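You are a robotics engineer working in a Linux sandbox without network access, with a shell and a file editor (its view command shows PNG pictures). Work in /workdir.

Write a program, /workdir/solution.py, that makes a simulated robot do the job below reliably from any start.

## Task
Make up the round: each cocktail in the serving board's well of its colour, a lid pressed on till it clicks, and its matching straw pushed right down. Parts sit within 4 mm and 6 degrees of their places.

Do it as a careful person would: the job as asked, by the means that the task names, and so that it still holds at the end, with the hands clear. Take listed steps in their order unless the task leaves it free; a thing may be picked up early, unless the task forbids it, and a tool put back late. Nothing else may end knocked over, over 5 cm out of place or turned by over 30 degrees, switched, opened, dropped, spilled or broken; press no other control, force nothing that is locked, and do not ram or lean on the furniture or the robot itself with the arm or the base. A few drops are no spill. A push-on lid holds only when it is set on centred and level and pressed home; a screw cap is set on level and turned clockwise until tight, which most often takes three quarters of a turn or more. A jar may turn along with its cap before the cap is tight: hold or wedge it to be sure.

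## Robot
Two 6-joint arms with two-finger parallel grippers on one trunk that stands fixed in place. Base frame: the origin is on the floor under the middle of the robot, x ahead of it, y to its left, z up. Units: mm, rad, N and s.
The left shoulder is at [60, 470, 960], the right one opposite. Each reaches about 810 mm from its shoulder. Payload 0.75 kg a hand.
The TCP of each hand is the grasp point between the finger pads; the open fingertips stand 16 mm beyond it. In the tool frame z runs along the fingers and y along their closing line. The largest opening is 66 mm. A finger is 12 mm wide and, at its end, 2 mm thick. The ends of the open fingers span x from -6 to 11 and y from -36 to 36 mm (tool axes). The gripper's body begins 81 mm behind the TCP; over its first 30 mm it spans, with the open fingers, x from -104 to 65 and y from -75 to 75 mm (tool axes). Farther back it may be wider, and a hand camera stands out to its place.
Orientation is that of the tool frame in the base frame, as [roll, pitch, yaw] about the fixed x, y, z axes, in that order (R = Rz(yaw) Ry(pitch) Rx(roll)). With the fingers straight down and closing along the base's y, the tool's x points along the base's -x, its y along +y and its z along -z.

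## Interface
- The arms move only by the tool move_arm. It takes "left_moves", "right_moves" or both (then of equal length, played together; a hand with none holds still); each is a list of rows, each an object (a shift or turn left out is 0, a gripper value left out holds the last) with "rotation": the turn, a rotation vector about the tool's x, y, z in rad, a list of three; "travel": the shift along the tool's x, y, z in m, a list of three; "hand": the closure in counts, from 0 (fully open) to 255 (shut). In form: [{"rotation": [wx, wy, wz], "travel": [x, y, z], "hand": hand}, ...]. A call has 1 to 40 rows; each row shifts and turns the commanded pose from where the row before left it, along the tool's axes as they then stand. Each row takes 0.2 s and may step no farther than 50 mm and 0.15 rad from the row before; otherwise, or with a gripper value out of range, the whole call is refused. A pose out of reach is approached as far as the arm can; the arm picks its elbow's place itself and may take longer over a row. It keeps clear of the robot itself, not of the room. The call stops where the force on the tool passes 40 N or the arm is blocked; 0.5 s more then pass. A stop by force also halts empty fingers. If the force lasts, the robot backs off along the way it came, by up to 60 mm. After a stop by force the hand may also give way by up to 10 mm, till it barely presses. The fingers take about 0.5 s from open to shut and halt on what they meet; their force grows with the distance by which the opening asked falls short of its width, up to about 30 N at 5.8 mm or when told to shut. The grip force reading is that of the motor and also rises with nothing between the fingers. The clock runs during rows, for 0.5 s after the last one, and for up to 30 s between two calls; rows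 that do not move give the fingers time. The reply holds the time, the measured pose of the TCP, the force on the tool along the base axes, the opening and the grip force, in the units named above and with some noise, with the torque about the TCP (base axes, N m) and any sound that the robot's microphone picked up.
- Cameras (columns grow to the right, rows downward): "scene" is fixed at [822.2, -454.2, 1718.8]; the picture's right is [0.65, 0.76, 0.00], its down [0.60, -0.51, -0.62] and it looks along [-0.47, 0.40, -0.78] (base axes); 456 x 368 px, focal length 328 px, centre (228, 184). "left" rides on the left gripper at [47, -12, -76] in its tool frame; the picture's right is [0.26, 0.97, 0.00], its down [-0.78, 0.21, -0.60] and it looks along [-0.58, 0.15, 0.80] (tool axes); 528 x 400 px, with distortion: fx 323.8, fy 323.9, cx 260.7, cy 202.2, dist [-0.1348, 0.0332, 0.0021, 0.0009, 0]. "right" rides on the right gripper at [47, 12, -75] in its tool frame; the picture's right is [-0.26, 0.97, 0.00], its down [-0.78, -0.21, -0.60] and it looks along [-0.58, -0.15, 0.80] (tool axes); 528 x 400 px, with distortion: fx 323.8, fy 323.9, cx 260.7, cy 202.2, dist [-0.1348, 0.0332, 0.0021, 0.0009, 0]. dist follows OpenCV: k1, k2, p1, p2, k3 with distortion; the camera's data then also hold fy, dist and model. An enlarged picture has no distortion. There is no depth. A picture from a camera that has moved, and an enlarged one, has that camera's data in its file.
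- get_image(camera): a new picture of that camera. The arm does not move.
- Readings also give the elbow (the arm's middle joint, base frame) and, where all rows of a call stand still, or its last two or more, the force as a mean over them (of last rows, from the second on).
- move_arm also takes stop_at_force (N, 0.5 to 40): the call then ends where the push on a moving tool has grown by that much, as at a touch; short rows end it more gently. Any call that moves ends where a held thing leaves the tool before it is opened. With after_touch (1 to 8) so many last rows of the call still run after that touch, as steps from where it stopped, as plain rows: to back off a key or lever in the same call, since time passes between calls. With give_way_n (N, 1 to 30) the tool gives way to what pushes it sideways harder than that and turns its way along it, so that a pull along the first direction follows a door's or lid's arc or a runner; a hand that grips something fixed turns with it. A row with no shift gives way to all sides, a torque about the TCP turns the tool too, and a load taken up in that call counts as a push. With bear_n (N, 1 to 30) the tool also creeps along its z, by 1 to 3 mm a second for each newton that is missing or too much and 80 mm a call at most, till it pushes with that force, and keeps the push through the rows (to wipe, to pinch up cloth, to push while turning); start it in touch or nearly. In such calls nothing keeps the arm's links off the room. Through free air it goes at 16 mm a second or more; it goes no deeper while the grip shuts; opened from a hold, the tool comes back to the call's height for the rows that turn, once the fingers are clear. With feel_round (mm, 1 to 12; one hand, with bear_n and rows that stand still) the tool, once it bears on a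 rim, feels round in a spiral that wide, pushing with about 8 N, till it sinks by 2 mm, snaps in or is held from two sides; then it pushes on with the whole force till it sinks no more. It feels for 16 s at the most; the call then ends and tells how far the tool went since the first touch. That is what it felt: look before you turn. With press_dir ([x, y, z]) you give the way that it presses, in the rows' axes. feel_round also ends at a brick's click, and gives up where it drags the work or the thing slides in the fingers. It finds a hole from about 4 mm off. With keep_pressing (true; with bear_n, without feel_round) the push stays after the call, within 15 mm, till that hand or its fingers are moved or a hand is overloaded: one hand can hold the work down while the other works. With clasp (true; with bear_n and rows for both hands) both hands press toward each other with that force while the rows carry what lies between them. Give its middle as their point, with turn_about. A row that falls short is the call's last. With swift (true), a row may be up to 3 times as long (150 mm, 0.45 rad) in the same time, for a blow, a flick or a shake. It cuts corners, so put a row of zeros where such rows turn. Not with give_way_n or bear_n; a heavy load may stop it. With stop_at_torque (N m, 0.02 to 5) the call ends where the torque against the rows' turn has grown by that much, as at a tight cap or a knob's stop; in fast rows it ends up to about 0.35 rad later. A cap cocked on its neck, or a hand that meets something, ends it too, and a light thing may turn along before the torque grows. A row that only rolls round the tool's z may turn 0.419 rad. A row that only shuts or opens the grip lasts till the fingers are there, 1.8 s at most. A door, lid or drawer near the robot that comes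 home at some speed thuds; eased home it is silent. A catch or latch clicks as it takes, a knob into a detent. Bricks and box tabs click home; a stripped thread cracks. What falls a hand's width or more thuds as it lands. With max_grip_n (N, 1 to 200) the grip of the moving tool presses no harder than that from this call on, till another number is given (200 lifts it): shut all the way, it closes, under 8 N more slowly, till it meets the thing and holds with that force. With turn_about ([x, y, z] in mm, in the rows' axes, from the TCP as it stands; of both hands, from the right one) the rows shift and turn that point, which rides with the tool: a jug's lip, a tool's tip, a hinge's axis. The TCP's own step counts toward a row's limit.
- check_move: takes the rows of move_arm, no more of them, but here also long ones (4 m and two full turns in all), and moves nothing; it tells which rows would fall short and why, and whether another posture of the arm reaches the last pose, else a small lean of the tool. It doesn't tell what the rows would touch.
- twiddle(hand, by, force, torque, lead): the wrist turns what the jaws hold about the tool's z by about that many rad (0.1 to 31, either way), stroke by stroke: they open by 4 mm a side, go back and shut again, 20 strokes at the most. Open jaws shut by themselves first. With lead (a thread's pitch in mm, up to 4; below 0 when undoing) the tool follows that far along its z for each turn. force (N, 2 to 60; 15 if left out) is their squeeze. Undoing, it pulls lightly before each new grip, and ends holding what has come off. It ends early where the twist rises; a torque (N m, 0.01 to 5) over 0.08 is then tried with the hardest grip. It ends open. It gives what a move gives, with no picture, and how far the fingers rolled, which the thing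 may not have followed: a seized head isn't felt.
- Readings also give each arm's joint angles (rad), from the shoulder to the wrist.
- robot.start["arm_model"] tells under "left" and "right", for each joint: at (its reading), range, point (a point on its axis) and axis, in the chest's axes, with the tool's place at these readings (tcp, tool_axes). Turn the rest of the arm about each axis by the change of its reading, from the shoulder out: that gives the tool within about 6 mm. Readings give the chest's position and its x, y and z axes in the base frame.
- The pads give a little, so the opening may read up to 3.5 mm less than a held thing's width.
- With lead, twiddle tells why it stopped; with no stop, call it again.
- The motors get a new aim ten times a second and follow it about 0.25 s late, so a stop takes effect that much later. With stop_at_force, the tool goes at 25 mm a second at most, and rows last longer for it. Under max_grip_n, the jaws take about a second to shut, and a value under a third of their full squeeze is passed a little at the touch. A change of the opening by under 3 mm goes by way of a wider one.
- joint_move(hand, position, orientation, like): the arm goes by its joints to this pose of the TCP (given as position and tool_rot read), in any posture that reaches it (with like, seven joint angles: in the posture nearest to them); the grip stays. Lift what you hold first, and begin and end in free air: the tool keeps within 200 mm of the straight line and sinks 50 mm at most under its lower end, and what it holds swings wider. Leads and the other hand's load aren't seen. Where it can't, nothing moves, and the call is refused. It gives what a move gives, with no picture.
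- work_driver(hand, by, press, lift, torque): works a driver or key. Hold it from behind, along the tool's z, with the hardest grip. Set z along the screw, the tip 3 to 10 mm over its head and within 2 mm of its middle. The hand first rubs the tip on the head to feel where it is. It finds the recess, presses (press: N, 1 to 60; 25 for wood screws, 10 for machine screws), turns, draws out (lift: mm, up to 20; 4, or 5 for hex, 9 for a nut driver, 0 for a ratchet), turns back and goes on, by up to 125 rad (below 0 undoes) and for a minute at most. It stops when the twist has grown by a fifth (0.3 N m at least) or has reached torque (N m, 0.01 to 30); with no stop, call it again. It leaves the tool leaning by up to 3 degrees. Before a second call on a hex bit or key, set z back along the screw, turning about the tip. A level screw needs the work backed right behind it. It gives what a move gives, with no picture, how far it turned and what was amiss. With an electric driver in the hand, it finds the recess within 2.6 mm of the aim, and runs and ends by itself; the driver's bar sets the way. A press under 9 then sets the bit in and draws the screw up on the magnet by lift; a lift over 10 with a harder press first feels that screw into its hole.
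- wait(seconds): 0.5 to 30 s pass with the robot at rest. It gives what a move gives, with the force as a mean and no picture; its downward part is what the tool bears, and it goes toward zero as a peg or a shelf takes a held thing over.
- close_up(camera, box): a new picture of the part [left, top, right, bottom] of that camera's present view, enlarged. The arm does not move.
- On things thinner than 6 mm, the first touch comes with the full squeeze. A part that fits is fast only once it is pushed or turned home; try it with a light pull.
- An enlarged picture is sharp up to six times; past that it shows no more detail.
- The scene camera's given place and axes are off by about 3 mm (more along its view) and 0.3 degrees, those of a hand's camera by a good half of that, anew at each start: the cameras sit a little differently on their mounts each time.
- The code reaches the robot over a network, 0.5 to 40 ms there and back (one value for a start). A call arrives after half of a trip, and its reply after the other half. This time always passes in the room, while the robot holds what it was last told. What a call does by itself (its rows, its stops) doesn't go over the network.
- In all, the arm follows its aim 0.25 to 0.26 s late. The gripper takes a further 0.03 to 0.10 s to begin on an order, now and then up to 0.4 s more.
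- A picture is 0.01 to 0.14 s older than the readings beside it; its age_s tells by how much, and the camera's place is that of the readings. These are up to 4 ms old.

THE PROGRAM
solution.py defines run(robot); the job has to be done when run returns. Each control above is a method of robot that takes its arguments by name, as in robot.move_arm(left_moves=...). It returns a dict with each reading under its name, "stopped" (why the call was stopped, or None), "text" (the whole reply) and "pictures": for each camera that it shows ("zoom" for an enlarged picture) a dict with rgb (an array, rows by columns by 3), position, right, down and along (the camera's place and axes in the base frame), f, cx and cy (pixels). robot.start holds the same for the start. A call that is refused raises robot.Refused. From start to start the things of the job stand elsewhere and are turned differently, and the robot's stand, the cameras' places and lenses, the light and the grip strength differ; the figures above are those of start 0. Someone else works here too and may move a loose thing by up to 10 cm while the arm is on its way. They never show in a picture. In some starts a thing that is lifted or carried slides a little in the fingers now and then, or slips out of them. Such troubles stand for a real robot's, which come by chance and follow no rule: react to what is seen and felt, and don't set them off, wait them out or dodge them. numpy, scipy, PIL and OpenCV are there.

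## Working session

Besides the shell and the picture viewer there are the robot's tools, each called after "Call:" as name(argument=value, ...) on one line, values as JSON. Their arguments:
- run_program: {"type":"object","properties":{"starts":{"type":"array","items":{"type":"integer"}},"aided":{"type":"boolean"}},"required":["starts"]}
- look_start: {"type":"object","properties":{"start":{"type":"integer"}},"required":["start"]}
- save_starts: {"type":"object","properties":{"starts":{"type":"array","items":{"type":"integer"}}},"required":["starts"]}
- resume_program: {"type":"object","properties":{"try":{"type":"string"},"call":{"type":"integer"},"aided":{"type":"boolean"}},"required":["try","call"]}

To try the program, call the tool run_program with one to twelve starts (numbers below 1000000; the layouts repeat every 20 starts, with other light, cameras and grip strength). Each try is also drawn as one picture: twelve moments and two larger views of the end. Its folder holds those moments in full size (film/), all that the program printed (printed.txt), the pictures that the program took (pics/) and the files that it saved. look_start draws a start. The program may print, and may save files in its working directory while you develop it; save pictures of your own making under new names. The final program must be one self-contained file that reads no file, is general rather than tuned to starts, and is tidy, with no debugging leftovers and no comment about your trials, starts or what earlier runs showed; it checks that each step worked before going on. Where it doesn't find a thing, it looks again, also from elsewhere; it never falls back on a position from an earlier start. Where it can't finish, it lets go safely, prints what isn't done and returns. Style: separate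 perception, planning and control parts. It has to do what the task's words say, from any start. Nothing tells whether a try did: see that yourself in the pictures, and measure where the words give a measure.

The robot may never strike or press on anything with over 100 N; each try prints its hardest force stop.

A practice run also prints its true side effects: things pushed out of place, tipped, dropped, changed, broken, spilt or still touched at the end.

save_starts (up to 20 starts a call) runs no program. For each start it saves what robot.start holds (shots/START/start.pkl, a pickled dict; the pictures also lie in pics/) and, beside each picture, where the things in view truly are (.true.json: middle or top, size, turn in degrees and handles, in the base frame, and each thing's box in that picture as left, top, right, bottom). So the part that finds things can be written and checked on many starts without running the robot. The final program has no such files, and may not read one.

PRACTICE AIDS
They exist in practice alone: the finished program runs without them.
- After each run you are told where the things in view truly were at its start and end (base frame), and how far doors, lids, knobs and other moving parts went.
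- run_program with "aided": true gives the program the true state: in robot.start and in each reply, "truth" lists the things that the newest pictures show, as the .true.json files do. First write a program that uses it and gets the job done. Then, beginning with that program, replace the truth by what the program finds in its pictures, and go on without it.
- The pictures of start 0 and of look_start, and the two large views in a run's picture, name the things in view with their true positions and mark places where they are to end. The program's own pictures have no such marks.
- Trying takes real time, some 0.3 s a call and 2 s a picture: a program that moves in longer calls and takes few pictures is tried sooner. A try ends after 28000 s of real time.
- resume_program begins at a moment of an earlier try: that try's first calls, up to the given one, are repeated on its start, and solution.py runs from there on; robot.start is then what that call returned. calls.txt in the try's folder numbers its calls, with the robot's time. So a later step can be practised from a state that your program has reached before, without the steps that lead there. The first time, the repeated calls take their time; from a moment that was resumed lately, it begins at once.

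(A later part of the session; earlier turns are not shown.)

```bash
cd /workdir; cat src/a_head.py src/b_vision.py
```

```text
"""Make up a round of cocktails: cups into their wells, lids pressed on, straws pushed down.

The file has four parts: geometry, perception, planning and control; the job at the end
ties them together. Lengths are in mm, angles in rad, all in the base frame.
"""
import itertools
import math
from collections import Counter
from dataclasses import dataclass, replace

import cv2
import numpy as np
from scipy.linalg import block_diag
from scipy.spatial.distance import cdist
from scipy.spatial.transform import Rotation

# ======================================================================================
# Geometry
# ======================================================================================

UP = np.array([0.0, 0.0, 1.0])
DEG = math.pi / 180
SIDES = ("left", "right")

TABLE_Z = 850.0
BOARD_SIZE = (344.0, 100.0, 28.0)
WELL_PITCH, WELL_OFFSET, WELL_RADIUS, WELL_FLOOR = 86.1, 11.2, 25.5, 6.0
LABEL_SIZE, LABEL_OFFSET, LABEL_RISE = (64.3, 22.3), -33.8, 0.6
CUP_HEIGHT, CUP_RIM_RADIUS, CUP_FOOT_RADIUS = 78.0, 30.4, 22.5
DRINK_FLOOR, DRINK_LEVEL, DRINK_RADII = 2.5, 58.5, (21.3, 26.8)
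LID_RADIUS, LID_SKIRT, LID_HEIGHT, SPOUT_RADIUS, SPOUT_MOUTH = 34.0, 9.1, 24.3, 9.15, 6.4
STRAW_LENGTH, STRAW_RADIUS = 140.0, 4.0
LID_HOME, STRAW_HOME = 72.3, 4.0  # heights of their feet above the cup's foot
STAND_SIZE, STAND_PITCH, STAND_FLOOR = (144.0, 44.0, 40.0), 34.0, 6.0

FULL_GAP = 66.0
# Corners of the open finger on the tool's +y side, from its back over the tip to its front.
FINGER_CORNERS = ((14.7, 46.1, -14.0), (8.15, 33.4, 17.2), (-1.75, 33.0, 16.0), (-17.45, 37.15, -30.0))
# Cuts across a finger: z, the least and the greatest x, and its thickness.
FINGER_SLICES = ((14, -3, 9, 3), (10, -4, 10, 5), (4, -6, 11, 8), (-3, -8, 13, 11), (-12, -12, 15, 15),
                 (-24, -16, 18, 21), (-39, -20, 21, 26), (-57, -26, 26, 28))


def unit(v):
    v = np.asarray(v, float)
    return v / np.maximum(np.linalg.norm(v, axis=-1, keepdims=True), 1e-12)


def norm(v):
    return float(np.linalg.norm(v))


def rotation(vector):
    return cv2.Rodrigues(np.asarray(vector, float))[0]


def rotation_vector(matrix):
    return Rotation.from_matrix(matrix).as_rotvec()


def turn_between(a, b):
    """The rotation vector of the shortest turn that takes direction a to direction b."""
    cross = np.cross(unit(a), unit(b))
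    return unit(cross) * math.atan2(norm(cross), float(unit(a) @ unit(b)))


def heading(angle):
    return np.array([math.cos(angle), math.sin(angle), 0.0])


def bearing(v):
    return math.atan2(v[1], v[0])


def flat(v):
    return np.asarray(v, float) * [1, 1, 0]


class Pose:
    """A rigid placement: where a frame's origin is and how its axes lie."""

    def __init__(self, pos, rot=None):
        self.pos = np.array(pos, float)
        self.rot = np.eye(3) if rot is None else np.array(rot, float)

    def __matmul__(self, other):
        return Pose(self.apply(other.pos), self.rot @ other.rot)

    def apply(self, points):
        return np.asarray(points, float) @ self.rot.T + self.pos

    def local(self, points):
        return (np.asarray(points, float) - self.pos) @ self.rot

    def inverse(self):
        return Pose(-self.rot.T @ self.pos, self.rot.T)

    def moved(self, shift=(0, 0, 0), turn=(0, 0, 0), about=None):
        """This pose turned about a point (its own origin by default), then shifted."""
        about = self.pos if about is None else np.asarray(about, float)
        spin = rotation(turn)
        return Pose(about + spin @ (self.pos - about) + shift, spin @ self.rot)

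    def step_to(self, other):
        """The shift and the turn, as six numbers, that take this pose to the other."""
        return np.r_[other.pos - self.pos, rotation_vector(other.rot @ self.rot.T)]

    @property
    def axis(self):
        return self.rot[:, 2]

    @property
    def lean(self):
        return math.acos(min(1.0, max(-1.0, self.rot[2, 2])))

    @property
    def lies(self):
        return self.lean > 45 * DEG

    def toward(self, other, share):
        step = self.step_to(other) * share
        return self.moved(step[:3], step[3:])


def skew(v):
    return np.cross(np.eye(3), v)


def hand_axes(azimuth, tilt):
    """Tool axes whose fingers point down, raised by the tilt toward the azimuth, and close level."""
    return rotation(UP * azimuth) @ rotation([0, math.pi - tilt, 0])


def azimuth_of(tool):
    return bearing(np.cross(tool.rot[:, 1], UP))


def first(option):
    return option[0]


class Linkage:
    """The geometry of an arm: waist, shoulder, elbow, and a wrist that rolls, bends and rolls."""

    AXES = np.eye(3)[[2, 1, 1, 2, 1, 2]]

    def __init__(self, start, side):
        model = start["arm_model"][side]
        shoulder, elbow, wrist = np.array(model["point"])[[1, 3, 5]]
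        chest = Pose(start["chest position"], Rotation.from_matrix(np.transpose(start["chest axes"])).as_matrix())
        self.base = chest @ Pose(shoulder)
        self.upper, self.fore, self.hand = norm(elbow - shoulder), norm(wrist - elbow), norm(model["tcp"] - wrist)
        self.limits = np.delete(model["range"], 2, 0)
        crank = turn_between(UP, elbow - shoulder) @ model["axis"][1] - model["at"][1]
        self.limits[1:3] += [[crank], [-crank]]

    def frames(self, joints):
        """The frame at the far end of each joint's link; the last is the tool's."""
        frames = [self.base]
        for axis, angle, length in zip(self.AXES, joints, (0, self.upper, self.fore, 0, self.hand, 0)):
            turn = rotation(axis * angle)
            frames.append(frames[-1] @ Pose(turn[:, 2] * length, turn))
        return frames[1:]

    def tool(self, joints):
        return self.frames(joints)[-1]

    def jacobian(self, joints):
        frames = self.frames(joints)
        axes = np.array([frame.rot @ axis for frame, axis in zip(frames, self.AXES)])
        pivots = np.array([frame.pos for frame in [self.base] + frames[:-1]])
        return np.hstack([np.cross(axes, frames[-1].pos - pivots), axes]).T

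    def spare_reach(self, pose):
        return self.upper + self.fore - norm(pose.pos - self.hand * pose.axis - self.base.pos)

    def joints(self, pose):
        """The joint angles for a tool pose, with the elbow up and the wrist bent forward."""
        local = self.base.inverse() @ pose
        wrist = local.pos - self.hand * local.axis
        elbow = math.acos(np.clip((wrist @ wrist - self.upper ** 2 - self.fore ** 2)
                                  / (2 * self.upper * self.fore), -1, 1))
        shoulder = (math.atan2(norm(wrist[:2]), wrist[2])
                    - math.atan2(self.fore * math.sin(elbow), self.upper + self.fore * math.cos(elbow)))
        rest = (rotation(UP * bearing(wrist)) @ rotation([0, shoulder + elbow, 0])).T @ local.rot
        return np.array([bearing(wrist), shoulder, elbow, bearing(rest[:, 2]),
                         math.acos(np.clip(rest[2, 2], -1, 1)), math.atan2(rest[2, 1], -rest[2, 0])])

# ======================================================================================
# Perception: pictures, shapes and the fitting of one to the other
# ======================================================================================

# Lab chroma (a, b) of the four drinks, their labels and straws, and of the wood.
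CHROMA = {"purple": (30.0, -36.0), "red": (42.0, 20.0), "yellow": (4.0, 48.0), "teal": (-28.0, -2.0)}
WOOD = (10.0, 24.0)
COLOURS = tuple(CHROMA)


def slack(shift=0.0, rise=None, lean=0.0, spin=None):
    """A pose's covariance from the spreads of its level shift, height, lean and turn about the vertical."""
    rise, spin = shift if rise is None else rise, lean if spin is None else spin
    return np.diag(np.maximum([shift, shift, rise, lean, lean, spin], [1e-3] * 3 + [1e-5] * 3) ** 2)


class Mount:
    """Anything whose pose a fit may adjust. It may ride on another; it turns about its pivot."""

    def __init__(self, pose, pivot=(0, 0, 0)):
        self.carrier = None
        self.seat = pose
        self.pivot = np.array(pivot, float)
        self.looseness = self.doubt = slack()

    @property
    def pose(self):
        return self.placed(self.seat)

    @pose.setter
    def pose(self, pose):
        self.seat = self.carrier.pose.inverse() @ pose if self.carrier else pose

    @property
    def middle(self):
        return self.pose.apply(self.pivot)

    def placed(self, seat):
        return self.carrier.pose @ seat if self.carrier else seat

    def put(self, pose, carrier, looseness):
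        """Gives it a pose, a carrier (or None) to move with from now on, and that pose's covariance."""
        self.carrier = carrier
        self.pose = pose
        self.looseness = self.doubt = looseness

    def learn(self, doubt):
        """Takes over the doubt that a fit has left; some of the looseness always remains."""
        self.doubt = doubt + 0.05 * self.looseness

    def rides_on(self, mount):
        return mount is self or (self.carrier is not None and self.carrier.rides_on(mount))


class View:
    """A picture whose camera rides on a mount (a hand, or the scene camera's bracket)."""

    def __init__(self, picture, mount, read_pose):
        axes = np.column_stack([picture[k] for k in ("right", "down", "along")])
        camera = Pose(picture["position"], Rotation.from_matrix(axes).as_matrix())
        self.mount = mount
        self.offset = read_pose.inverse() @ camera
        self.focal = np.array([picture["f"], picture.get("fy", picture["f"])], float)
        self.centre = np.array([picture["cx"], picture["cy"]], float)
        self.dist = picture.get("dist")
        self.rgb = np.ascontiguousarray(picture["rgb"])
        self.size = np.array(self.rgb.shape[1::-1], float)
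        self.lab = cv2.cvtColor(self.rgb.astype(np.float32) / 255, cv2.COLOR_RGB2LAB)
        self.screen = np.full(self.rgb.shape[:2], np.inf, np.float32)
        self._slopes = {}
        self._tints = {}

    @property
    def camera(self):
        return self.mount.pose @ self.offset

    def project(self, points):
        """Pixels of base-frame points; those behind or far beside the camera land far outside."""
        local = self.camera.local(points)
        plane = local[..., :2] / np.maximum(local[..., 2:], 1e-3)
        wild = (np.abs(plane).max(-1) > 1.6) | (local[..., 2] < 15)
        plane = np.where(wild[..., None], 1.6, plane)
        if self.dist is not None:
            k1, k2, p1, p2, k3 = self.dist
            x, y = plane[..., 0], plane[..., 1]
            r2 = x * x + y * y
            gain = 1 + r2 * (k1 + r2 * (k2 + r2 * k3))
            plane = np.stack([x * gain + 2 * p1 * x * y + p2 * (r2 + 2 * x * x),
                              y * gain + p1 * (r2 + 2 * y * y) + 2 * p2 * x * y], -1)
        return np.where(wild[..., None], -1e4, plane * self.focal + self.centre)

    def shows(self, pixels, margin=2.0):
        return np.all((pixels > margin) & (pixels < self.size - margin), -1)

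    def cover(self, balls):
        """Notes how far away balls (x, y, z, radius) of the arms are, where they are in the picture."""
        balls = balls[np.argsort(-self.camera.local(balls[:, :3])[:, 2])]
        local, depth = self.camera.local(balls[:, :3]), np.full_like(self.screen, np.inf)
        turn = np.linspace(0, 2 * math.pi, 16, endpoint=False)[:, None]
        for ball, centre in zip(balls, local):
            if centre[2] > 15 and norm(centre) > 1.2 * ball[3]:
                across = unit(np.cross(centre, [0, 1, 0]))
                circle = np.cos(turn) * across + np.sin(turn) * np.cross(unit(centre), across)
                outline = self.project(self.camera.apply(centre + ball[3] * circle))
                outline = outline[outline[:, 0] > -1e4]
                if len(outline) > 2:
                    cv2.fillConvexPoly(depth, outline.round().astype(np.int32), centre[2] - ball[3])
        self.screen = np.minimum(self.screen, depth)

    def screened(self, points):
        """Which points are hidden behind an arm."""
        column, row = np.clip(self.project(points), 0, self.size - 1).astype(int).reshape(-1, 2).T
        return self.camera.local(points)[..., 2].ravel() > self.screen[row, column]

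    def scale(self, point):
        """Pixels per millimetre at a point."""
        return self.focal[0] / np.maximum(self.camera.local(point)[..., 2], 15.0)

    def sample(self, image, pixels):
        """Bilinear samples of an image of this view, for pixels of shape (n, m, 2)."""
        return cv2.remap(image, (pixels - 0.5).astype(np.float32), None, cv2.INTER_LINEAR,
                         borderMode=cv2.BORDER_CONSTANT)

    def at(self, image, points):
        """Samples of an image of this view at base-frame points."""
        return self.sample(image, self.project(points)[None])[0]

    def slopes(self, blur):
        """The picture's Lab gradients across and down, as the height of a sharp step."""
        if blur not in self._slopes:
            soft = cv2.GaussianBlur(self.lab, (0, 0), blur)
            gain = 2.5 * math.hypot(blur, 0.9) / 8
            self._slopes[blur] = [cv2.Sobel(soft, -1, *d, scale=gain) for d in ((1, 0), (0, 1))]
        return self._slopes[blur]

    def tint(self, colour):
        """How surely each pixel has one of the drinks' colours, or that of wood: 0 to 1."""
        if colour not in self._tints:
            soft = cv2.GaussianBlur(self.lab, (0, 0), 0.7)
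            light, chroma = soft[..., 0], soft[..., 1] + 1j * soft[..., 2]
            wanted = complex(*CHROMA.get(colour, WOOD))
            off = np.abs(np.angle(chroma / wanted)) / DEG
            vivid = np.abs(chroma) / (light + 16)
            wide, least = {"purple": (24, 0.30), "red": (24, 0.30), "teal": (45, 0.13),
                           "yellow": (12, 0.33), "wood": (16, 0.24)}[colour]
            sure = np.clip((wide - off) / 6 + 0.5, 0, 1) * np.clip((vivid / least - 1) * 3 + 0.5, 0, 1)
            self._tints[colour] = (sure * (light > 7)).astype(np.float32)
        return self._tints[colour]


class Edges:
    """Sample points along a shape's edges.

    contrast: the change of Lab colour expected on crossing toward `inward` (zeros: any change);
    band: half the width of a line that has an edge on either side (0: a single edge).
    """

    FIELDS = ("points", "along", "inward", "contrast", "band")

    def __init__(self, points, along, inward, contrast=(0, 0, 0), band=0.0):
        self.points = np.asarray(points, float)
        self.along, self.inward, self.contrast = (
            np.broadcast_to(np.asarray(v, float), self.points.shape) for v in (along, inward, contrast))
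        self.band = np.broadcast_to(np.asarray(band, float), len(self.points))

    def __len__(self):
        return len(self.points)

    def pick(self, keep):
        return Edges(*(getattr(self, f)[keep] for f in self.FIELDS))

    def placed(self, pose):
        return Edges(pose.apply(self.points), self.along @ pose.rot.T, self.inward @ pose.rot.T,
                     self.contrast, self.band)
< truncated lines 363-474 >
... self.clear
                for z in np.linspace(heights[0] + 4, heights[1] - 4, 1 + int(np.ptp(heights) / 10))
                for radius in [np.interp(z, heights, radii)]]
        return np.column_stack([np.vstack(rims), np.full(sum(map(len, rims)), 4.0)])

    def distance(self, points):
        """How far points are from the thing's bulk; negative inside it."""
        points = self.pose.local(points)
        beyond = [np.abs(points - UP * self.block[2] / 2) - np.divide(self.block, 2)] if self.block else []
        for radii, heights in self.cones + self.clear:
            beyond.append(np.column_stack([
                np.hypot(points[:, 0], points[:, 1]) - np.interp(points[:, 2], heights, radii),
                np.maximum(heights[0] - points[:, 2], points[:, 2] - heights[1])]))
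        return np.min([np.linalg.norm(np.maximum(b, 0), axis=1) + np.minimum(b.max(1), 0) for b in beyond], 0)


class Board(Thing):
    """The serving board: x runs along its row of wells, the labels lie on its -y side."""

    block = BOARD_SIZE
    SLOTS = (np.arange(4) - 1.5) * WELL_PITCH

    def __init__(self, pose, order=COLOURS):
        super().__init__(pose)
        self.arrange(order)

    def arrange(self, order):
        """Sets the colours of the wells, in their order along x."""
        self.order = tuple(order)
        top = BOARD_SIZE[2]
        parts = [rectangle((0, 0), BOARD_SIZE, top, 12.0, contrast=toward(WOOD))]
        for x, colour in zip(self.SLOTS, self.order):
            parts.append(rectangle((x, LABEL_OFFSET), LABEL_SIZE, top + LABEL_RISE, 6.0,
                                   contrast=toward(CHROMA[colour], WOOD)))
            parts.append(ring(WELL_RADIUS, top, 24, (x, WELL_OFFSET)))
        self.edges = Edges.join(parts)

    def outline(self, eye):
        outer = np.abs(np.abs(self.edges.points[:, :2]) - np.array(BOARD_SIZE[:2]) / 2).min(1) < 0.1
        facing = ((eye - self.edges.points) * self.edges.inward).sum(1) < 0
        contrast = np.where((outer & facing)[:, None], [1.0, 0, 0], self.edges.contrast)
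        return Edges(self.edges.points, self.edges.along, self.edges.inward, contrast)

    def well(self, colour):
        """The middle of a well's floor, in the board's frame."""
        return np.array([self.SLOTS[self.order.index(colour)], WELL_OFFSET, WELL_FLOOR])


class Stand(Thing):
    """The straws' stand: x runs along its row of holes."""

    block = STAND_SIZE
    SLOTS = (np.arange(4) - 1.5) * STAND_PITCH

    def outline(self, eye):
        top = rectangle((0, 0), STAND_SIZE, STAND_SIZE[2], 6.0, contrast=toward(WOOD))
        foot = rectangle((0, 0), STAND_SIZE, 0.0, 6.0, contrast=toward(WOOD))
        facing = -(unit(eye - top.points) * top.inward).sum(1)
        top.contrast = np.where(facing[:, None] > 0, 0.0, top.contrast)
        foot.inward = np.broadcast_to(UP, foot.points.shape)
        return Edges.join([top, foot.pick(facing > 0.15)])


class Cup(Thing):
    cones = (((CUP_FOOT_RADIUS - 1.5, DRINK_RADII[1]), (DRINK_FLOOR, DRINK_LEVEL)),)
    clear = (((CUP_FOOT_RADIUS, CUP_RIM_RADIUS), (0.0, CUP_HEIGHT)),)

    def likeness(self, view):
        return view.at(view.tint(self.colour), self.pose.apply(ring(16, DRINK_LEVEL, 12).points)).mean()

    def outline(self, eye):
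        look = {"contrast": toward(CHROMA[self.colour])}
        near = bearing(eye)
        foot = ring(DRINK_RADII[0], DRINK_FLOOR, 12, middle=near, spread=1.1, **look)
        foot.inward = foot.inward + UP
        return Edges.join([
            ring(CUP_RIM_RADIUS - 1, CUP_HEIGHT - 1, 72, band=1.15),
            ring(DRINK_RADII[1], DRINK_LEVEL, 16, middle=near + math.pi, spread=1.3, **look),
            flanks(eye, DRINK_RADII, (DRINK_FLOOR, DRINK_LEVEL), 14, **look), foot])


class Lid(Thing):
    cones = (((LID_RADIUS,) * 2, (0.0, LID_SKIRT)), ((SPOUT_RADIUS,) * 2, (LID_SKIRT, LID_HEIGHT)))

    def likeness(self, view):
        """Unlike glassware, it is an even disc with a dark mouth."""
        mouth, disc = (view.at(view.lab, self.pose.apply(ring(radius, z, 24).points))[:, 0]
                       for radius, z in ((2, LID_HEIGHT), (24, LID_SKIRT)))
        light = np.median(disc)
        return float(mouth.mean() < 0.66 * light and np.median(np.abs(disc - light)) < 0.06 * light)

    def outline(self, eye):
        near = bearing(eye)
        return Edges.join([
            ring(LID_RADIUS, LID_SKIRT, 64),
            ring(LID_RADIUS, 0.0, 20, middle=near, spread=1.3),
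            flanks(eye, (LID_RADIUS,) * 2, (1.0, LID_SKIRT - 1), 2),
            ring(SPOUT_RADIUS, LID_HEIGHT, 16),
            ring(SPOUT_MOUTH, LID_HEIGHT, 16, contrast=(-1, 0, 0)),
            ring(SPOUT_RADIUS, LID_SKIRT, 8, middle=near, spread=1.3),
            flanks(eye, (SPOUT_RADIUS,) * 2, (LID_SKIRT + 1, LID_HEIGHT - 1), 4)])


class Straw(Thing):
    cones = (((STRAW_RADIUS,) * 2, (0.0, STRAW_LENGTH)),)

    def likeness(self, view):
        return view.at(view.tint(self.colour), self.pose.apply(np.linspace(42, 137, 20)[:, None] * UP)).mean()

    def outline(self, eye):
        look = {"contrast": toward(CHROMA[self.colour])}
        near = bearing(eye)
        foot = ring(STRAW_RADIUS, 0.0, 7, middle=near + math.pi * (eye[2] < 0), spread=1.0, **look)
        top = ring(STRAW_RADIUS, STRAW_LENGTH, 7, middle=near + math.pi * (eye[2] > STRAW_LENGTH),
                   spread=1.0, **look)
        foot.inward, top.inward = np.broadcast_to(UP, (7, 3)), np.broadcast_to(-UP, (7, 3))
        return Edges.join([flanks(eye, (STRAW_RADIUS,) * 2, (2.0, STRAW_LENGTH - 2), 36, **look), foot, top])


class Fingers(Thing):
    """A hand's open fingers, in its tool frame."""

    def outline(self, eye):
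        parts = []
        for flip in ((1, 1, 1), (1, -1, 1)):
            corners = np.multiply(FINGER_CORNERS, flip)
            inward = np.multiply(((-1, 0, 0), (0, 0, -1), (0, 1, 0)), flip)
            parts += [segment(*line, contrast=(-1, 0, 0)) for line in zip(corners, corners[1:], (20, 10, 24), inward)]
        return Edges.join(parts)


class Sight:
    """The edges of one thing that one view should show, and their search in the picture."""

    def __init__(self, view, thing, blockers):
        self.view, self.thing = view, thing
        eye = view.camera.pos
        edges = thing.outline(thing.pose.local(eye)).placed(thing.pose)
        edges = edges.pick(view.shows(view.project(edges.points), 3))
        hidden = thing.hides(edges.points, eye, -0.5) | view.screened(edges.points)
        for other in blockers:
            if other is not thing and not hidden.all():
                hidden |= other.hides(edges.points, eye, 1.0)
        self.edges = edges.pick(~hidden)
        self.pixels = view.project(self.edges.points)
        self.tangent = unit(view.project(self.edges.points + 0.05 * self.edges.along) - self.pixels)
        normal = self.tangent[:, ::-1] * [1, -1]
        inward = view.project(self.edges.points + 0.05 * self.edges.inward) - self.pixels
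        self.normal = normal * np.where((normal * inward).sum(1) < 0, -1, 1)[:, None]
        self.scale = view.scale(self.edges.points)
        self.band = self.edges.band * self.scale

    def strength(self, pixels, blur):
        """How strong an edge of the expected kind there is at pixels (samples, tries, 2)."""
        across, down = self.view.slopes(blur)
        known = self.edges.contrast.any(1)[:, None]

        def step(at):
            gx, gy = self.view.sample(across, at), self.view.sample(down, at)
            change = gx * self.normal[:, None, :1] + gy * self.normal[:, None, 1:]
            along = gx * self.tangent[:, None, :1] + gy * self.tangent[:, None, 1:]
            weights = np.array([1.0, 0.6, 0.6])
            height = np.where(known, (change * self.edges.contrast[:, None]).sum(-1),
                              np.linalg.norm(change * weights, axis=-1))
            return np.maximum(height - 0.6 * np.linalg.norm(along * weights, axis=-1), 0)

        if not self.band.any():
            return step(pixels)
        apart = np.where(self.band > 0, np.maximum(self.band, 1.1 * blur + 0.3), 0)
        apart = (self.normal * apart[:, None])[:, None]
        return np.sqrt(step(pixels - apart) * step(pixels + apart))

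    def measure(self, reach):
        """For each sample, how far along its normal the edge lies, and how clear that edge is."""
        blur = 0.8 if reach < 5 else 1.3
        reach = round(2 * reach) / 2
        offsets = np.arange(-reach - 0.5, reach + 0.6, 0.5)
        line = self.pixels[:, None] + offsets[None, :, None] * self.normal[:, None]
        profile = sum(self.strength(line + k * self.tangent[:, None], blur) for k in (-1.2, 0, 1.2)) / 3
        before, at, after = profile[:, :-2], profile[:, 1:-1], profile[:, 2:]
        clarity = np.where((at > before) & (at >= after), at ** 2 / (at ** 2 + 3.0 ** 2), 0)
        best = (clarity * at ** 0.3 * np.exp(-0.5 * (offsets[1:-1] / (0.6 * reach)) ** 2)).argmax(1)
        index = np.arange(len(best)), best
        bend = np.minimum(before[index] - 2 * at[index] + after[index], -1e-6)
        between = np.clip(0.5 * (before[index] - after[index]) / bend, -1, 1)
        return offsets[1:-1][best] + 0.5 * between, clarity[index]

    def scan(self, radius):
        """Shifts in the picture within a radius, and how many samples each lays on an edge."""
        stride = 1.0 if radius <= 10 else 1.5 if radius <= 24 else 3.0
        line = np.arange(-(radius // stride), radius // stride + 1) * stride
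        shifts = np.stack(np.meshgrid(line, line), -1).reshape(-1, 2)
        shifts = shifts[np.linalg.norm(shifts, axis=1) <= radius]
        strength = self.strength(self.pixels[:, None] + shifts[None], 1.3 if stride < 2 else 2.0)
        nearness = 1 - 0.15 * (np.linalg.norm(shifts, axis=1) / radius) ** 2
        return shifts, (strength / (strength + 5.0)).sum(0) * nearness

    def measure_whole(self, reach):
        """Like measure, but with the outline shifted as one piece."""
        shifts, score = self.scan(reach)
        clarity = (score.max() - np.median(score)) / max(len(self.edges), 30)
        return self.normal @ shifts[score.argmax()], np.full(len(self.edges), 3 * clarity ** 2)

    def gradient(self, mount):
        """How the samples move along their normals as a mount shifts and turns."""
        sign = int(self.thing.rides_on(mount)) - int(self.view.mount.rides_on(mount))
        if not sign:
            return np.zeros((len(self.edges), 6))
        pull = np.column_stack([((self.view.project(self.edges.points + 0.01 * e) - self.pixels)
                                 * self.normal).sum(1) / 0.01 for e in np.eye(3)])
        return sign * np.hstack([pull, np.cross(self.edges.points - mount.middle, pull)])


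class Fit:
    """Adjusts the poses of things and cameras until the things' edges lie on those pictured."""

    def __init__(self, views, things, free, blockers=()):
        self.views, self.things, self.free = list(views), list(things), dict(free)
        self.blockers = self.things + [b for b in blockers if b not in self.things]
        self.start = {mount: mount.seat for mount in self.free}
        self.prior = dict(self.start)
        self.doubt = dict(self.free)

    def sights(self, views=None, things=None):
        sights = [Sight(view, thing, self.blockers)
                  for view in views or self.views for thing in things or self.things]
        return [s for s in sights if len(s.edges)]

    def undo(self):
        for mount, seat in self.start.items():
            mount.seat = seat

    def keep(self):
        for mount, doubt in self.doubt.items():
            mount.learn(doubt)

    def drift(self, mount):
        """How far the fit has shifted and turned a mount on its carrier."""
        before = mount.placed(self.prior[mount])
        return np.r_[mount.middle - before.apply(mount.pivot), before.step_to(mount.pose)[3:]]

    def refine(self, searches=(), reaches=(2.5, 1.8, 1.2, 0.8, 0.6)):
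        """Seeks whole outlines within each of the searches, then single edges within each reach (mm)."""
        for search in searches:
            self.adjust(Sight.measure_whole, search)
        for reach in reaches:
            self.adjust(Sight.measure, reach)
        return self

    def adjust(self, measure, reach):
        """One round of measuring the edges and of robust least squares."""
        mounts = list(self.free)
        stiffness = block_diag(*(np.linalg.inv(self.free[m]) for m in mounts))
        table = [np.zeros((0, len(stiffness) + 3))]
        for sight in self.sights():
            pixels = float(np.clip(reach * np.median(sight.scale), 2.0, 60.0))
            miss, clarity = measure(sight, pixels)
            weight = clarity / (0.7 ** 2 + (0.25 * sight.scale) ** 2)
            table.append(np.column_stack([*map(sight.gradient, mounts), miss, weight, np.full(len(miss), pixels)]))
        table = np.vstack(table)
        rows, (misses, weights, widths) = table[:, :-3], table[:, -3:].T
        drift = np.concatenate([self.drift(m) for m in mounts])
        step = np.zeros(len(stiffness))
        for share in (1.0, 0.5, 0.3, 0.3):
            trust = weights / (1 + ((misses - rows @ step) / (share * widths)) ** 2) ** 2
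            doubt = np.linalg.inv((rows.T * trust) @ rows + stiffness)
            step = doubt @ ((rows.T * trust) @ misses - stiffness @ drift)
        for i, mount in enumerate(mounts):
            own = slice(6 * i, 6 * i + 6)
            mount.pose = mount.pose.moved(step[own][:3], step[own][3:], mount.middle)
            self.doubt[mount] = doubt[own, own]

    def match(self, things=None, views=None):
        """The share of the expected edge samples that the pictures bear out, and their number."""
        found = [np.zeros(0)]
        for sight in self.sights(views, things):
            miss, clarity = sight.measure(3)
            found.append((np.abs(miss) < 1.0 + 0.2 * np.minimum(sight.scale, 5)) & (clarity > 0.3))
        found = np.concatenate(found)
        return (float(found.mean()) if len(found) else 0.0), len(found)

    def aim(self, view, radius, rolls):
        """Coarse search: swings the view's mount until the things are roughly in place."""
        start, camera, tries = view.mount.pose, view.camera, [(0.0, view.mount.pose)]
        for roll in rolls:
            rolled = view.mount.pose = start.moved(turn=camera.axis * roll, about=camera.pos)
            sights = self.sights([view])
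            if sights:
                shifts, scores = zip(*(sight.scan(radius) for sight in sights))
                score = sum(scores) / max(sum(len(sight.edges) for sight in sights), 20)
                across, down = shifts[0][score.argmax()]
                swing = view.camera.rot @ [down, -across, 0] / view.focal[0]
                tries.append((score.max(), rolled.moved(turn=swing, about=camera.pos)))
        view.mount.pose = max(tries, key=lambda t: t[0])[1]
        return self
```

```bash
cd /workdir; sed -n 170,292p src/b_vision.py; cat src/c_hand.py
```

```text
        return Edges(*(getattr(self, f)[keep] for f in self.FIELDS))

    def placed(self, pose):
        return Edges(pose.apply(self.points), self.along @ pose.rot.T, self.inward @ pose.rot.T,
                     self.contrast, self.band)

    @classmethod
    def join(cls, parts):
        return cls(*(np.concatenate([getattr(p, f) for p in parts]) for f in cls.FIELDS))


def toward(chroma, background=(0.0, 0.0)):
    return unit([0.0, chroma[0] - background[0], chroma[1] - background[1]])


def ring(radius, z, count, centre=(0, 0), middle=0.0, spread=math.pi, **look):
    """Edge samples on a level circle, or on its arc within `spread` of the bearing `middle`."""
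    angle = middle + spread * ((np.arange(count) + 0.5) * 2 / count - 1)
    out = np.column_stack([np.cos(angle), np.sin(angle), np.zeros(count)])
    return Edges(out * radius + [centre[0], centre[1], z], np.cross(UP, out), -out, **look)


def segment(a, b, count, inward, **look):
    a, b = np.asarray(a, float), np.asarray(b, float)
    share = (np.arange(count)[:, None] + 0.5) / count
    return Edges(a + share * (b - a), unit(b - a), inward, **look)


def rectangle(centre, size, z, spacing, **look):
    corners = [np.array([centre[0] + sx * size[0] / 2, centre[1] + sy * size[1] / 2, z])
               for sx, sy in ((-1, -1), (1, -1), (1, 1), (-1, 1))]
    return Edges.join([segment(a, b, max(2, round(norm(b - a) / spacing)), np.cross(UP, unit(b - a)), **look)
                       for a, b in zip(corners, corners[1:] + corners[:1])])


def flanks(eye, radii, heights, count, **look):
    """The two outlines that an upright cone shows to an eye."""
    slope = (radii[1] - radii[0]) / (heights[1] - heights[0])
    at_eye = radii[0] + slope * (eye[2] - heights[0])
    swing = math.acos(np.clip(at_eye / max(norm(eye[:2]), 1e-6), -1, 1))
    outs = [heading(bearing(eye) + side * swing) for side in (-1, 1)]
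    return Edges.join([segment(out * radii[0] + UP * heights[0], out * radii[1] + UP * heights[1],
                               count, -out, **look) for out in outs])


def cone_hides(points, eye, radii, heights):
    """Which points an upright cone hides from an eye; all in the cone's own frame."""
    ray = eye - points
    climb = np.where(np.abs(ray[:, 2]) < 1e-6, 1e-6, ray[:, 2])
    ends = np.sort((np.array(heights)[:, None] - points[:, 2]) / climb, 0)
    first, last = np.maximum(ends[0], 0), np.minimum(ends[1], 1)
    nearest = -(points[:, :2] * ray[:, :2]).sum(1) / np.maximum((ray[:, :2] ** 2).sum(1), 1e-9)
    hidden = np.zeros(len(points), bool)
    for share in (np.clip(nearest, first, last), first, last):
        at = points + share[:, None] * ray
        hidden |= np.hypot(at[:, 0], at[:, 1]) < np.interp(at[:, 2], heights, radii)
    return hidden & (first < last)


def box_hides(points, eye, size):
    ray = eye - points
    ray = np.where(np.abs(ray) < 1e-6, 1e-6, ray)
    low = (np.array([-size[0] / 2, -size[1] / 2, 0]) + 0.3 - points) / ray
    high = (np.array([size[0] / 2, size[1] / 2, size[2]]) - 0.3 - points) / ray
    return np.maximum(np.minimum(low, high).max(1), 0) < np.minimum(np.maximum(low, high).min(1), 1)


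def balls_hide(points, eye, balls):
    """Which points are hidden by balls, given as rows of x, y, z and radius."""
    ray = eye - points
    to_ball = balls[None, :, :3] - points[:, None]
    share = np.clip(np.einsum("nbk,nk->nb", to_ball, ray) / (ray ** 2).sum(1)[:, None], 0, 1)
    miss = np.linalg.norm(to_ball - share[..., None] * ray[:, None], axis=-1)
    return (miss < balls[:, 3]).any(1)


class Thing(Mount):
    """A thing of the job. Its origin is in the middle of its foot and its z runs up through it.

    Its bulk is a block or upright cones (radii, heights); the `clear` cones hide nothing.
    """

    cones = ()
    block = None
    clear = ()

    def __init__(self, pose, colour=None):
        super().__init__(pose)
        self.colour = colour

    def __str__(self):
        return " ".join(filter(None, (self.colour, type(self).__name__.lower())))

    def outline(self, eye):
        """The edges that an eye may see; both in the thing's own frame."""
        raise NotImplementedError

    def likeness(self, view):
        """How well a view has the thing's own colours where the thing is put: 0 to 1."""
        return 1.0

    def hides(self, points, eye, margin):
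        points, eye = self.pose.local(points), self.pose.local(eye)
        hidden = box_hides(points, eye, self.block) if self.block else np.zeros(len(points), bool)
        for radii, heights in self.cones:
            hidden |= cone_hides(points, eye, np.add(radii, margin), np.add(heights, (-margin, margin)))
        return hidden

    @property
    def height(self):
        return self.block[2] if self.block else max(heights[1] for _, heights in self.cones + self.clear)

    @property
    def balls(self):
        """Balls that fill a round thing, in its own frame."""
        rims = [(ring(radius - 4, z, 1 if radius < 5 else 12).points)
                for radii, heights in self.cones + self.clear
                for z in np.linspace(heights[0] + 4, heights[1] - 4, 1 + int(np.ptp(heights) / 10))
                for radius in [np.interp(z, heights, radii)]]
        return np.column_stack([np.vstack(rims), np.full(sum(map(len, rims)), 4.0)])

    def distance(self, points):
        """How far points are from the thing's bulk; negative inside it."""

def hand_balls(gap):
    """Balls (x, y, z, radius) that fill a hand, in its tool frame."""
    balls = []
    for z, low, high, thick in FINGER_SLICES:
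        for x in np.linspace(low + thick / 2, high - thick / 2, 3):
            balls += [(x, side * (gap + thick) / 2, z, 0.6 * thick) for side in (-1, 1)]
    balls += [(0, y, -88, 24) for y in range(-54, 55, 18)]
    balls += [(x, y, -88, 25) for x in (25, 51) for y in (-15, 0, 15)]
    balls += [(x, y, -106, 18) for x in (-35, -65, -93) for y in (-9, 9)]
    balls += [(0, 0, z, 42) for z in (-125, -160, -200)]
    return np.array(balls, float)


def placed_balls(balls, pose):
    return np.column_stack([pose.apply(balls[:, :3]), balls[:, 3]])


class Hand(Mount):
    """Where a hand truly is: its reading, mended by a Kalman filter that the pictures feed.

    The filter's state holds six numbers each for: the joints' offsets, their give under the
    arm's weight, a shift of the base, a shift of the tool, and a rest that holds only nearby.
    """

    LOCAL = slack(1.3, lean=0.3 * DEG)

    def __init__(self, start, side):
        super().__init__(Pose((0, 0, 0)))
        self.side = side
        self.linkage = Linkage(start, side)
        self.state = np.zeros(30)
        self.covariance = block_diag(
            np.diag(np.square([1.0, 1.0, 1.2, 2.0, 2.5, 2.0]) * DEG ** 2),
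            np.diag(np.square([0.01, 0.5, 0.5, 0.7, 0.7, 0.1]) * DEG ** 2),
            slack(8.0, 2.0, 0.2 * DEG, 0.5 * DEG), slack(2.0, lean=0.3 * DEG), self.LOCAL)
        self.read = self.gap = None
        self.note(start)

    def note(self, reply):
        """Takes over the readings of a reply."""
        turn = Rotation.from_euler("xyz", reply[self.side + "_tool_rot"]).as_matrix()
        read = Pose(reply[self.side + "_position"], turn)
        step = (self.read or read).step_to(read)
        kept = math.exp(-norm(step[:3]) / 300 - norm(step[3:]) / 1.5)
        fade = np.r_[np.ones(24), np.full(6, kept)]
        self.state *= fade
        self.covariance *= np.outer(fade, fade)
        self.covariance[24:, 24:] += (1 - kept ** 2) * self.LOCAL
        self.read, self.gap = read, reply[self.side + "_finger_gap"]
        self.update()

    def update(self):
        influence = self.influence(self.read)
        error = influence @ self.state
        self.pose = self.read.moved(error[:3], error[3:])
        self.doubt = influence @ self.covariance @ influence.T + slack(0.25, lean=0.05 * DEG)

    def influence(self, read):
        """How the state shifts and turns the tool at a reading."""
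        jacobian = self.linkage.jacobian(self.linkage.joints(read))
        weight = (jacobian[2] - 100 * np.cross(jacobian[3:].T, read.axis)[:, 2]) / [1, 400, 300, 70, 70, 70]
        base = np.eye(6)
        base[:3, 3:] = -skew(read.pos - self.linkage.base.pos)
        return np.hstack([jacobian, jacobian * weight, base, block_diag(read.rot, read.rot), np.eye(6)])

    def reading_at(self, pose):
        """What the readings will be when the tool truly has this pose."""
        read = pose
        for _ in range(3):
            error = self.influence(read) @ self.state
            read = pose.moved(-error[:3], -error[3:])
        return read

    def learn(self, doubt):
        """Takes over the pose that a fit has given the hand, with the doubt left by that fit."""
        influence, before = self.influence(self.read), self.doubt
        gain = self.covariance @ influence.T @ np.linalg.inv(before)
        self.state += gain @ (self.read.step_to(self.pose) - influence @ self.state)
        self.covariance -= gain @ (before - doubt) @ gain.T
        self.update()

    def arm_balls(self, pose, gap):
        """Balls that fill the whole arm with its tool at a pose."""
        frames = self.linkage.frames(self.linkage.joints(pose))
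        shoulder, elbow, wrist = (frame.pos for frame in frames[:3])
        links = np.vstack([np.linspace(shoulder, elbow, 8), np.linspace(elbow, wrist, 8)])
        return np.vstack([placed_balls(hand_balls(gap), pose), np.column_stack([links, np.full(16, 45.0)])])

    @property
    def balls(self):
        return self.arm_balls(self.pose, self.gap)


class Cameras:
    """Takes the pictures."""

    def __init__(self, robot, hands):
        self.robot, self.hands = robot, hands
        pictures = robot.start["pictures"]
        self.bracket = Mount(Pose((0, 0, 0)), pictures["scene"]["position"])
        self.bracket.doubt, self.bracket.looseness = slack(4.0, lean=0.3 * DEG), slack(1.0, lean=0.05 * DEG)
        self.mending = {side: self.seat_of(pictures[side], hand) for side, hand in hands.items()}
        self.whole = {name: self.view_of(name, picture) for name, picture in pictures.items()}

    @staticmethod
    def seat_of(picture, hand):
        """How a hand's camera sits off its given place, from the fingers that it shows."""
        view = View(picture, Mount(Pose((0, 0, 0))), hand.read)
        view.mount.pivot = view.offset.pos
        fit = Fit([view], [Fingers(Pose((0, 0, 0)))], {view.mount: slack(1.2, lean=0.15 * DEG)})
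        if fit.refine(reaches=(6, 5, 4, 3.3, 2.5, 1.7, 1.1, 0.8)).match()[0] < 0.4:
            fit.undo()
        return view.mount.pose

    def view_of(self, name, picture):
        if name == "scene":
            view = View(picture, self.bracket, Pose((0, 0, 0)))
        else:
            view = View(picture, self.hands[name], self.hands[name].read)
            view.offset = self.mending[name] @ view.offset
        for side, hand in self.hands.items():
            fingers = hand_balls(hand.gap)
            view.cover(placed_balls(fingers[fingers[:, 2] > -65], hand.pose) if side == name else hand.balls)
        return view

    def take(self, name):
        return self.view_of(name, self.robot.get_image(camera=name)["pictures"][name])

    def tiles(self):
        """Enlarged pictures of the scene camera that cover the working part of the table."""
        return [self.enlarge("scene", np.array([420.0, y, TABLE_Z + 45]), 215) for y in (-450, -150, 150, 450)]

    def enlarge(self, name, centre, radius):
        """A new picture of what lies within a radius of a point, as large as it can be had."""
        whole = self.whole[name]
        half = whole.size / 2 * np.clip(2 * radius * whole.scale(centre) / whole.size[1], 1 / 6, 1)
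        middle = np.clip(whole.project(centre), half, whole.size - half)
        box = np.clip([middle - half, middle + half], 0, whole.size).ravel()
        return self.view_of(name, self.robot.close_up(camera=name, box=box.tolist())["pictures"]["zoom"])
```

```bash
cd /workdir; cat src/d_find.py
```

```text
def probes(feature, points, weight):
    """Part of a template: a feature to be read at points of a thing's own frame."""
    return [(feature, np.asarray(point, float), weight / len(points)) for point in points]


def spots(xs, ys, zs):
    return list(itertools.product(xs, ys, zs))


def label_spots(x):
    return spots(x + np.array([-27, -9, 9, 27]), LABEL_OFFSET + np.array([-7, 7]), [BOARD_SIZE[2]])


class Finder:
    """Slides templates over top-down maps of some views, to tell where things may stand."""

    CELL = 2.5
    CORNER, SHAPE = np.array([120.0, -760.0]), (264, 608)

    def __init__(self, views):
        self.views = views
        self.cells = self.CORNER + self.CELL * np.moveaxis(np.indices(self.SHAPE), 0, -1)
        self._grids = {}
        self._layers = {}

    def grids(self, height):
        """For each view, the pixels of the map's cells at a height over the table, and their weights."""
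        if height not in self._grids:
            points = np.dstack([self.cells, np.full(self.SHAPE, TABLE_Z + height)])
            self._grids[height] = []
            for view in self.views:
                pixels = view.project(points)
                seen = view.shows(pixels) & ~view.screened(points).reshape(self.SHAPE)
                weight = cv2.erode(seen.astype(np.float32), np.ones((3, 3))) * np.minimum(view.scale(points), 1.5) ** 3
                self._grids[height].append((view, pixels.astype(np.float32), weight.astype(np.float32)))
        return self._grids[height]

    def feature_map(self, feature, view, pixels):
        """A feature is a tint, "drink" (any of their tints), "pit" (a dark spot) or an edge's bearing."""
        if feature == "drink":
            return view.sample(np.max([view.tint(colour) for colour in COLOURS], 0), pixels)
        if feature == "wood" or feature in COLOURS:
            return view.sample(view.tint(feature), pixels)
        light = view.sample(cv2.GaussianBlur(view.lab[..., 0], (0, 0), 0.8), pixels)
        if feature == "pit":
            around = cv2.GaussianBlur(light, (0, 0), 9 / self.CELL)
            return np.clip(3 * (1 - cv2.GaussianBlur(light, (0, 0), 0.6) / (around + 5)), 0, 1)
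        slope = (cv2.Sobel(light, -1, 0, 1) + 1j * cv2.Sobel(light, -1, 1, 0)) * np.exp(-1j * feature * DEG) / 4
        edge = np.maximum(np.abs(slope.real) - np.abs(slope.imag), 0)
        return (edge / (edge + 3)).astype(np.float32)

    def layer(self, feature, height):
        key = feature, round(height)
        if key not in self._layers:
            grids = self.grids(key[1])
            total = sum(weight * self.feature_map(feature, view, pixels) for view, pixels, weight in grids)
            self._layers[key] = total / (sum(weight for _, _, weight in grids) + 1e-6)
        return self._layers[key]

    def peaks(self, template, yaws=(0,), count=4, apart=40):
        """The poses on the table at which a template scores best."""
        rows, columns = self.SHAPE
        best, best_yaw = np.full(self.SHAPE, -9, np.float32), np.zeros(self.SHAPE)
        for yaw in yaws:
            score, turn = np.zeros(self.SHAPE, np.float32), rotation(UP * yaw * DEG)
            for feature, point, weight in template:
                i, j = np.round((turn @ point)[:2] / self.CELL).astype(int)
                score[max(-i, 0):rows - max(i, 0), max(-j, 0):columns - max(j, 0)] += weight * self.layer(
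                    feature, point[2])[max(i, 0):rows - max(-i, 0), max(j, 0):columns - max(-j, 0)]
            best_yaw[score > best] = yaw
            best = np.maximum(best, score)
        poses = []
        for _ in range(count):
            cell = np.unravel_index(best.argmax(), self.SHAPE)
            poses.append(Pose([*self.cells[cell], TABLE_Z], rotation(UP * best_yaw[cell] * DEG)))
            best[np.linalg.norm(self.cells - self.cells[cell], axis=-1) < apart] = -9
        return poses

    def boards(self):
        top = [BOARD_SIZE[2]]
        template = (probes("drink", sum(map(label_spots, Board.SLOTS), []), 1.0)
                    + probes("wood", spots((-165, -86, 0, 86, 165), (-34, 0, 20, 42), top), 1.0)
                    + probes("wood", spots((-150, -50, 50, 150), (-85, 85), top), -0.3))
        return self.peaks(template, range(-180, 180, 3), 2)

    def colour_order(self, board_pose):
        tints = {(colour, x): max(view.at(view.tint(colour), board_pose.apply(label_spots(x))).mean()
                                  for view in self.views)
                 for colour in COLOURS for x in Board.SLOTS}
        return max(itertools.permutations(COLOURS), key=lambda order: sum(map(tints.get, zip(order, Board.SLOTS))))

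    def stands(self):
        top = [STAND_SIZE[2]]
        template = (probes("wood", spots((-66, -34, 0, 34, 66), (-16, 0, 16), top + [STAND_SIZE[2] / 4]), 1.0)
                    + probes("wood", spots((-60, -20, 20, 60), (-36, 36), top) + spots((-86, 86), (-12, 12), top), -0.8)
                    + probes("drink", spots(Stand.SLOTS, [0], (80, 110, 140)), 0.5))
        return self.peaks(template, range(-90, 90, 4), 4, 25)

    def cups(self, colour):
        drink = [*ring(10, DRINK_LEVEL, 6).points, *ring(21, DRINK_LEVEL, 12).points, *ring(14, 10, 6).points]
        return self.peaks(probes(colour, drink, 1.0) + probes(colour, ring(38, DRINK_LEVEL, 16).points, -0.5))

    def lids(self):
        template = probes("pit", [UP * (LID_HEIGHT - 3)], 0.35)
        for angle in range(0, 360, 15):
            template += probes(angle % 180, [heading(angle * DEG) * LID_RADIUS + UP * LID_SKIRT], 1 / 24)
        return self.peaks(template, count=10, apart=30)

    def lying_straws(self, colour):
        along = np.linspace(-62, 62, 13)
        template = (probes(colour, spots(along, [0], [STRAW_RADIUS]), 1.0)
                    + probes(colour, spots(along[::2], (-11, 11), [STRAW_RADIUS]) + spots((-80, 80), [0], [4]), -0.7))
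        lying = Pose([-STRAW_LENGTH / 2, 0, STRAW_RADIUS], rotation([0, math.pi / 2, 0]))
        return [pose @ lying for pose in self.peaks(template, range(-90, 90, 3), 2)]


STANDING = slack(1.5, 0.05, spin=0.5 * DEG)
SEATED = slack(1.0, 0.6, 1.0 * DEG)
LYING = slack(1.5, 0.5, 0.8 * DEG)
HELD = slack(1.5, lean=2.0 * DEG)
# Shares of a thing's edge samples that pictures bear out, and a number of samples that tells little.
CLEAR, SURE, LIKELY, DOUBTFUL, ABSENT = 0.75, 0.6, 0.55, 0.4, 0.22
FEW = 20


class World:
    """What is known of the things. The missing ones have yet to be found, along with what they carry."""

    def __init__(self, cameras):
        self.cameras = cameras
        nowhere = Pose((0, 0, 0))
        self.board, self.stand = Board(nowhere), Stand(nowhere)
        self.cups = {colour: Cup(nowhere, colour) for colour in COLOURS}
        self.lids = [Lid(nowhere) for _ in COLOURS]
        self.straws = {colour: Straw(nowhere, colour) for colour in COLOURS}
        self.all = [self.board, self.stand, *self.cups.values(), *self.lids, *self.straws.values()]
        self.missing = set(self.all)
        self.refuted = []  # the kinds and places of things that a close look did not find
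        self.low, self.high = np.full(3, np.inf), np.full(3, -np.inf)  # corners of the area where things stood

    @property
    def things(self):
        return [thing for thing in self.all if not any(map(thing.rides_on, self.missing))]

    def with_load(self, thing):
        return [other for other in self.all if other.rides_on(thing)]

    def is_held(self, thing):
        return any(map(thing.rides_on, self.cameras.hands.values()))

    def lose(self, thing):
        thing.put(thing.pose, None, STANDING)
        self.missing.add(thing)

    def refute(self, thing):
        self.refuted.append((type(thing), thing.pose.pos))
        self.lose(thing)

    # ---------------------------------------------------------------- following what is known

    def fit(self, views):
        """A fit of all that is known to some views, each mount as free as its doubt allows."""
        mounts = [view.mount for view in views] + self.things + [t.carrier for t in self.things if t.carrier]
        return Fit(views, self.things, {mount: mount.doubt for mount in mounts})

    def look(self, views, thing=None, support=None):
        """Brings everything in line with new views; tells whether they bear out a thing and its support."""
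        for widening, searches in ((0, (5,)), (15, (16, 6))):
            fit = self.fit(views)
            for sought in filter(None, (thing, support)):
                fit.free[sought] = sought.doubt + (widening + self.is_held(sought)) * sought.looseness
            fit.refine(searches)
            if thing and self.is_held(thing) and fit.match([thing])[0] < CLEAR:
                self.try_seats(thing, fit, [thing.seat.moved(turn=[0, turn * DEG, 0], about=(0, 0, 0)) @ Pose(-UP * drop)
                                            for turn in range(-36, 37, 6) for drop in (0, 8)])
            if isinstance(thing, Straw) and len(views) > 1 and abs(slide := self.slide(thing, views)) > 5:
                self.try_seats(thing, fit, [thing.seat @ Pose(UP * slide)])
            share, count = fit.match([thing]) if thing else (1.0, FEW)
            if share >= LIKELY and count >= FEW / 2 and not (support and self.belied(support, fit, DOUBTFUL)):
                fit.keep()
                return True
            fit.undo()
        return False

    def try_seats(self, thing, fit, seats):
        """Lets a fit go on from one of the seats that a thing may have slipped to, if that suits better."""
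        stay = thing.seat
        options = [(fit.match([thing])[0] + 0.03, stay)]
        for seat in seats:
            thing.seat = seat
            options.append((self.trial(thing, fit.views, (6,)) or 0.0, thing.seat))
        thing.seat = max(options, key=first)[1]
        if thing.seat is not stay:
            fit.prior[thing] = thing.seat
            fit.refine()

    @staticmethod
    def belied(thing, fit, least):
        """Whether a fit's pictures show enough of a thing's place to tell that it is not there."""
        share, count = fit.match([thing])
        return count >= 2 * FEW and share < least

    def moved_neighbours(self, thing, views):
        """The things near one that the views show to be no longer in their places."""
        fit = self.fit(views)
        return [other for other in self.things if other.carrier is None
                and other.distance([thing.pose.pos])[0] < 110 and self.belied(other, fit, ABSENT)]

    def slide(self, straw, views):
        """How far a straw lies along its own axis from where it is thought to be."""
        along = np.arange(-90.0, STRAW_LENGTH + 90)
        points, tints = straw.pose.apply(along[:, None] * UP), []
        for view in views:
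            seen = view.shows(view.project(points)) & ~view.screened(points)
            for other in self.things:
                if other is not straw:
                    seen &= ~other.hides(points, view.camera.pos, 2.0)
            tints.append(np.where(seen, view.at(view.tint(straw.colour), points), np.nan))
        seen = ~np.isnan(tints)
        votes = np.nansum(np.array(tints) - 0.6, 0) * (seen.sum(0) > 1) / len(views)
        slides = along[:-int(STRAW_LENGTH) + 1]
        scores = np.convolve(votes, np.ones(int(STRAW_LENGTH)), "valid") - 0.03 * np.abs(slides)
        return slides[scores.argmax()] if scores.max() > scores[slides == 0][0] + 1 else 0.0

    def sight_hand(self, view):
        """Finds where a hand is that may be far off its readings, from the things that it sees."""
        fit = self.fit([view])
        share, count = fit.aim(view, 55, np.arange(-8, 9, 2) * DEG).refine((12, 5)).match()
        if share >= LIKELY and count >= 100:
            fit.keep()
            return True
        fit.undo()
        return False

    def reconcile(self, views):
        """Fits the cameras and the things to one another, and takes the outcome as the frame to work in."""
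        fit = self.fit(views)
        for thing in self.things:
            if thing.carrier is None:
                fit.free[thing] = thing.looseness + slack(12.0, 0)
        fit.refine((5,)).keep()
        for mount in [self.cameras.bracket, *self.things]:
            mount.doubt = mount.looseness

    # ---------------------------------------------------------------- finding what is not

    def trial(self, thing, views, searches):
        """Fits a thing and its load to the views; the share that is borne out, or None if they hide it."""
        fit = Fit(views, self.with_load(thing), {thing: 16 * thing.looseness}, self.things).refine(searches)
        return max((share for share, count in (fit.match(), fit.match([thing])) if count >= FEW), default=None)

    def is_gone(self, thing, views):
        """Whether those of the views that show a thing's place large enough do not have it there."""
        seat = thing.seat
        share = self.trial(thing, [view for view in views if view.scale(thing.middle) > 0.65], (6,))
        thing.seat = seat
        return share is not None and share < (DOUBTFUL + LIKELY) / 2

    def is_plausible(self, thing):
        """Whether a thing has room where it is put, and was not sought there in vain."""
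        misses = sum(isinstance(thing, kind) and norm(spot - thing.pose.pos) < 15 for kind, spot in self.refuted)
        if misses > 1 and thing.carrier is None:
            return False
        return bool(thing.block) or all(other.distance(thing.pose.apply(thing.balls[:, :3])).min() > 1.5
                                        for other in self.things if not thing.rides_on(other))

    def candidates(self, thing, finder):
        """The poses, carriers and loosenesses with which a missing thing might turn up."""
        known = self.things
        if thing is self.board:
            poses, seats = finder.boards(), []
            if len(self.with_load(thing)) == 1:
                thing.arrange(finder.colour_order(poses[0]))
        elif thing is self.stand:
            poses, seats = [min(pose, pose.moved(turn=UP * math.pi), key=lambda p: norm(p.step_to(thing.pose)[3:]))
                            for pose in finder.stands()], []
        elif isinstance(thing, Cup):
            poses, seats = finder.cups(thing.colour), [(self.board, self.board.well(c)) for c in COLOURS]
        elif isinstance(thing, Lid):
            poses, seats = finder.lids(), [(cup, UP * (LID_HOME + 2)) for cup in self.cups.values()]
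        else:
            poses = finder.lying_straws(thing.colour) if self.stand in known else []
            seats = [(self.stand, (x, 0, STAND_FLOOR)) for x in Stand.SLOTS]
            seats += [(lid, UP * (STRAW_HOME - LID_HOME)) for lid in self.lids if lid.carrier]
        return ([(carrier.pose @ Pose(spot), carrier, SEATED) for carrier, spot in seats if carrier in known]
                + [(pose, None, LYING if pose.lies else STANDING) for pose in poses])

    def seek(self, thing, finder):
        """Tries a missing thing wherever it might be; a seat on another thing goes before the table."""
        last_seen, finds = thing.pose, []
        for pose, carrier, looseness in self.candidates(thing, finder):
            thing.put(pose, carrier, looseness)
            share = self.trial(thing, finder.views, (10, 4)) or 0.0
            likeness = max(map(thing.likeness, finder.views))
            if share >= SURE and likeness > 0.15 and self.is_plausible(thing):
                finds.append(((carrier is not None, share + likeness), thing.pose, carrier, looseness))
        if finds:
            thing.put(*max(finds, key=first)[1:])
            self.missing.remove(thing)
        else:
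            thing.put(last_seen, None, STANDING)

    def survey(self, views):
        """Tests the known things in views of the table, and seeks the missing ones there."""
        finder = Finder(views)
        for thing in itertools.filterfalse(self.is_held, self.all):
            if thing in self.things and self.is_gone(thing, views):
                self.lose(thing)
            if thing in self.missing:
                self.seek(thing, finder)
            if thing in self.things:
                self.low, self.high = np.minimum(self.low, thing.pose.pos), np.maximum(self.high, thing.pose.pos)
```

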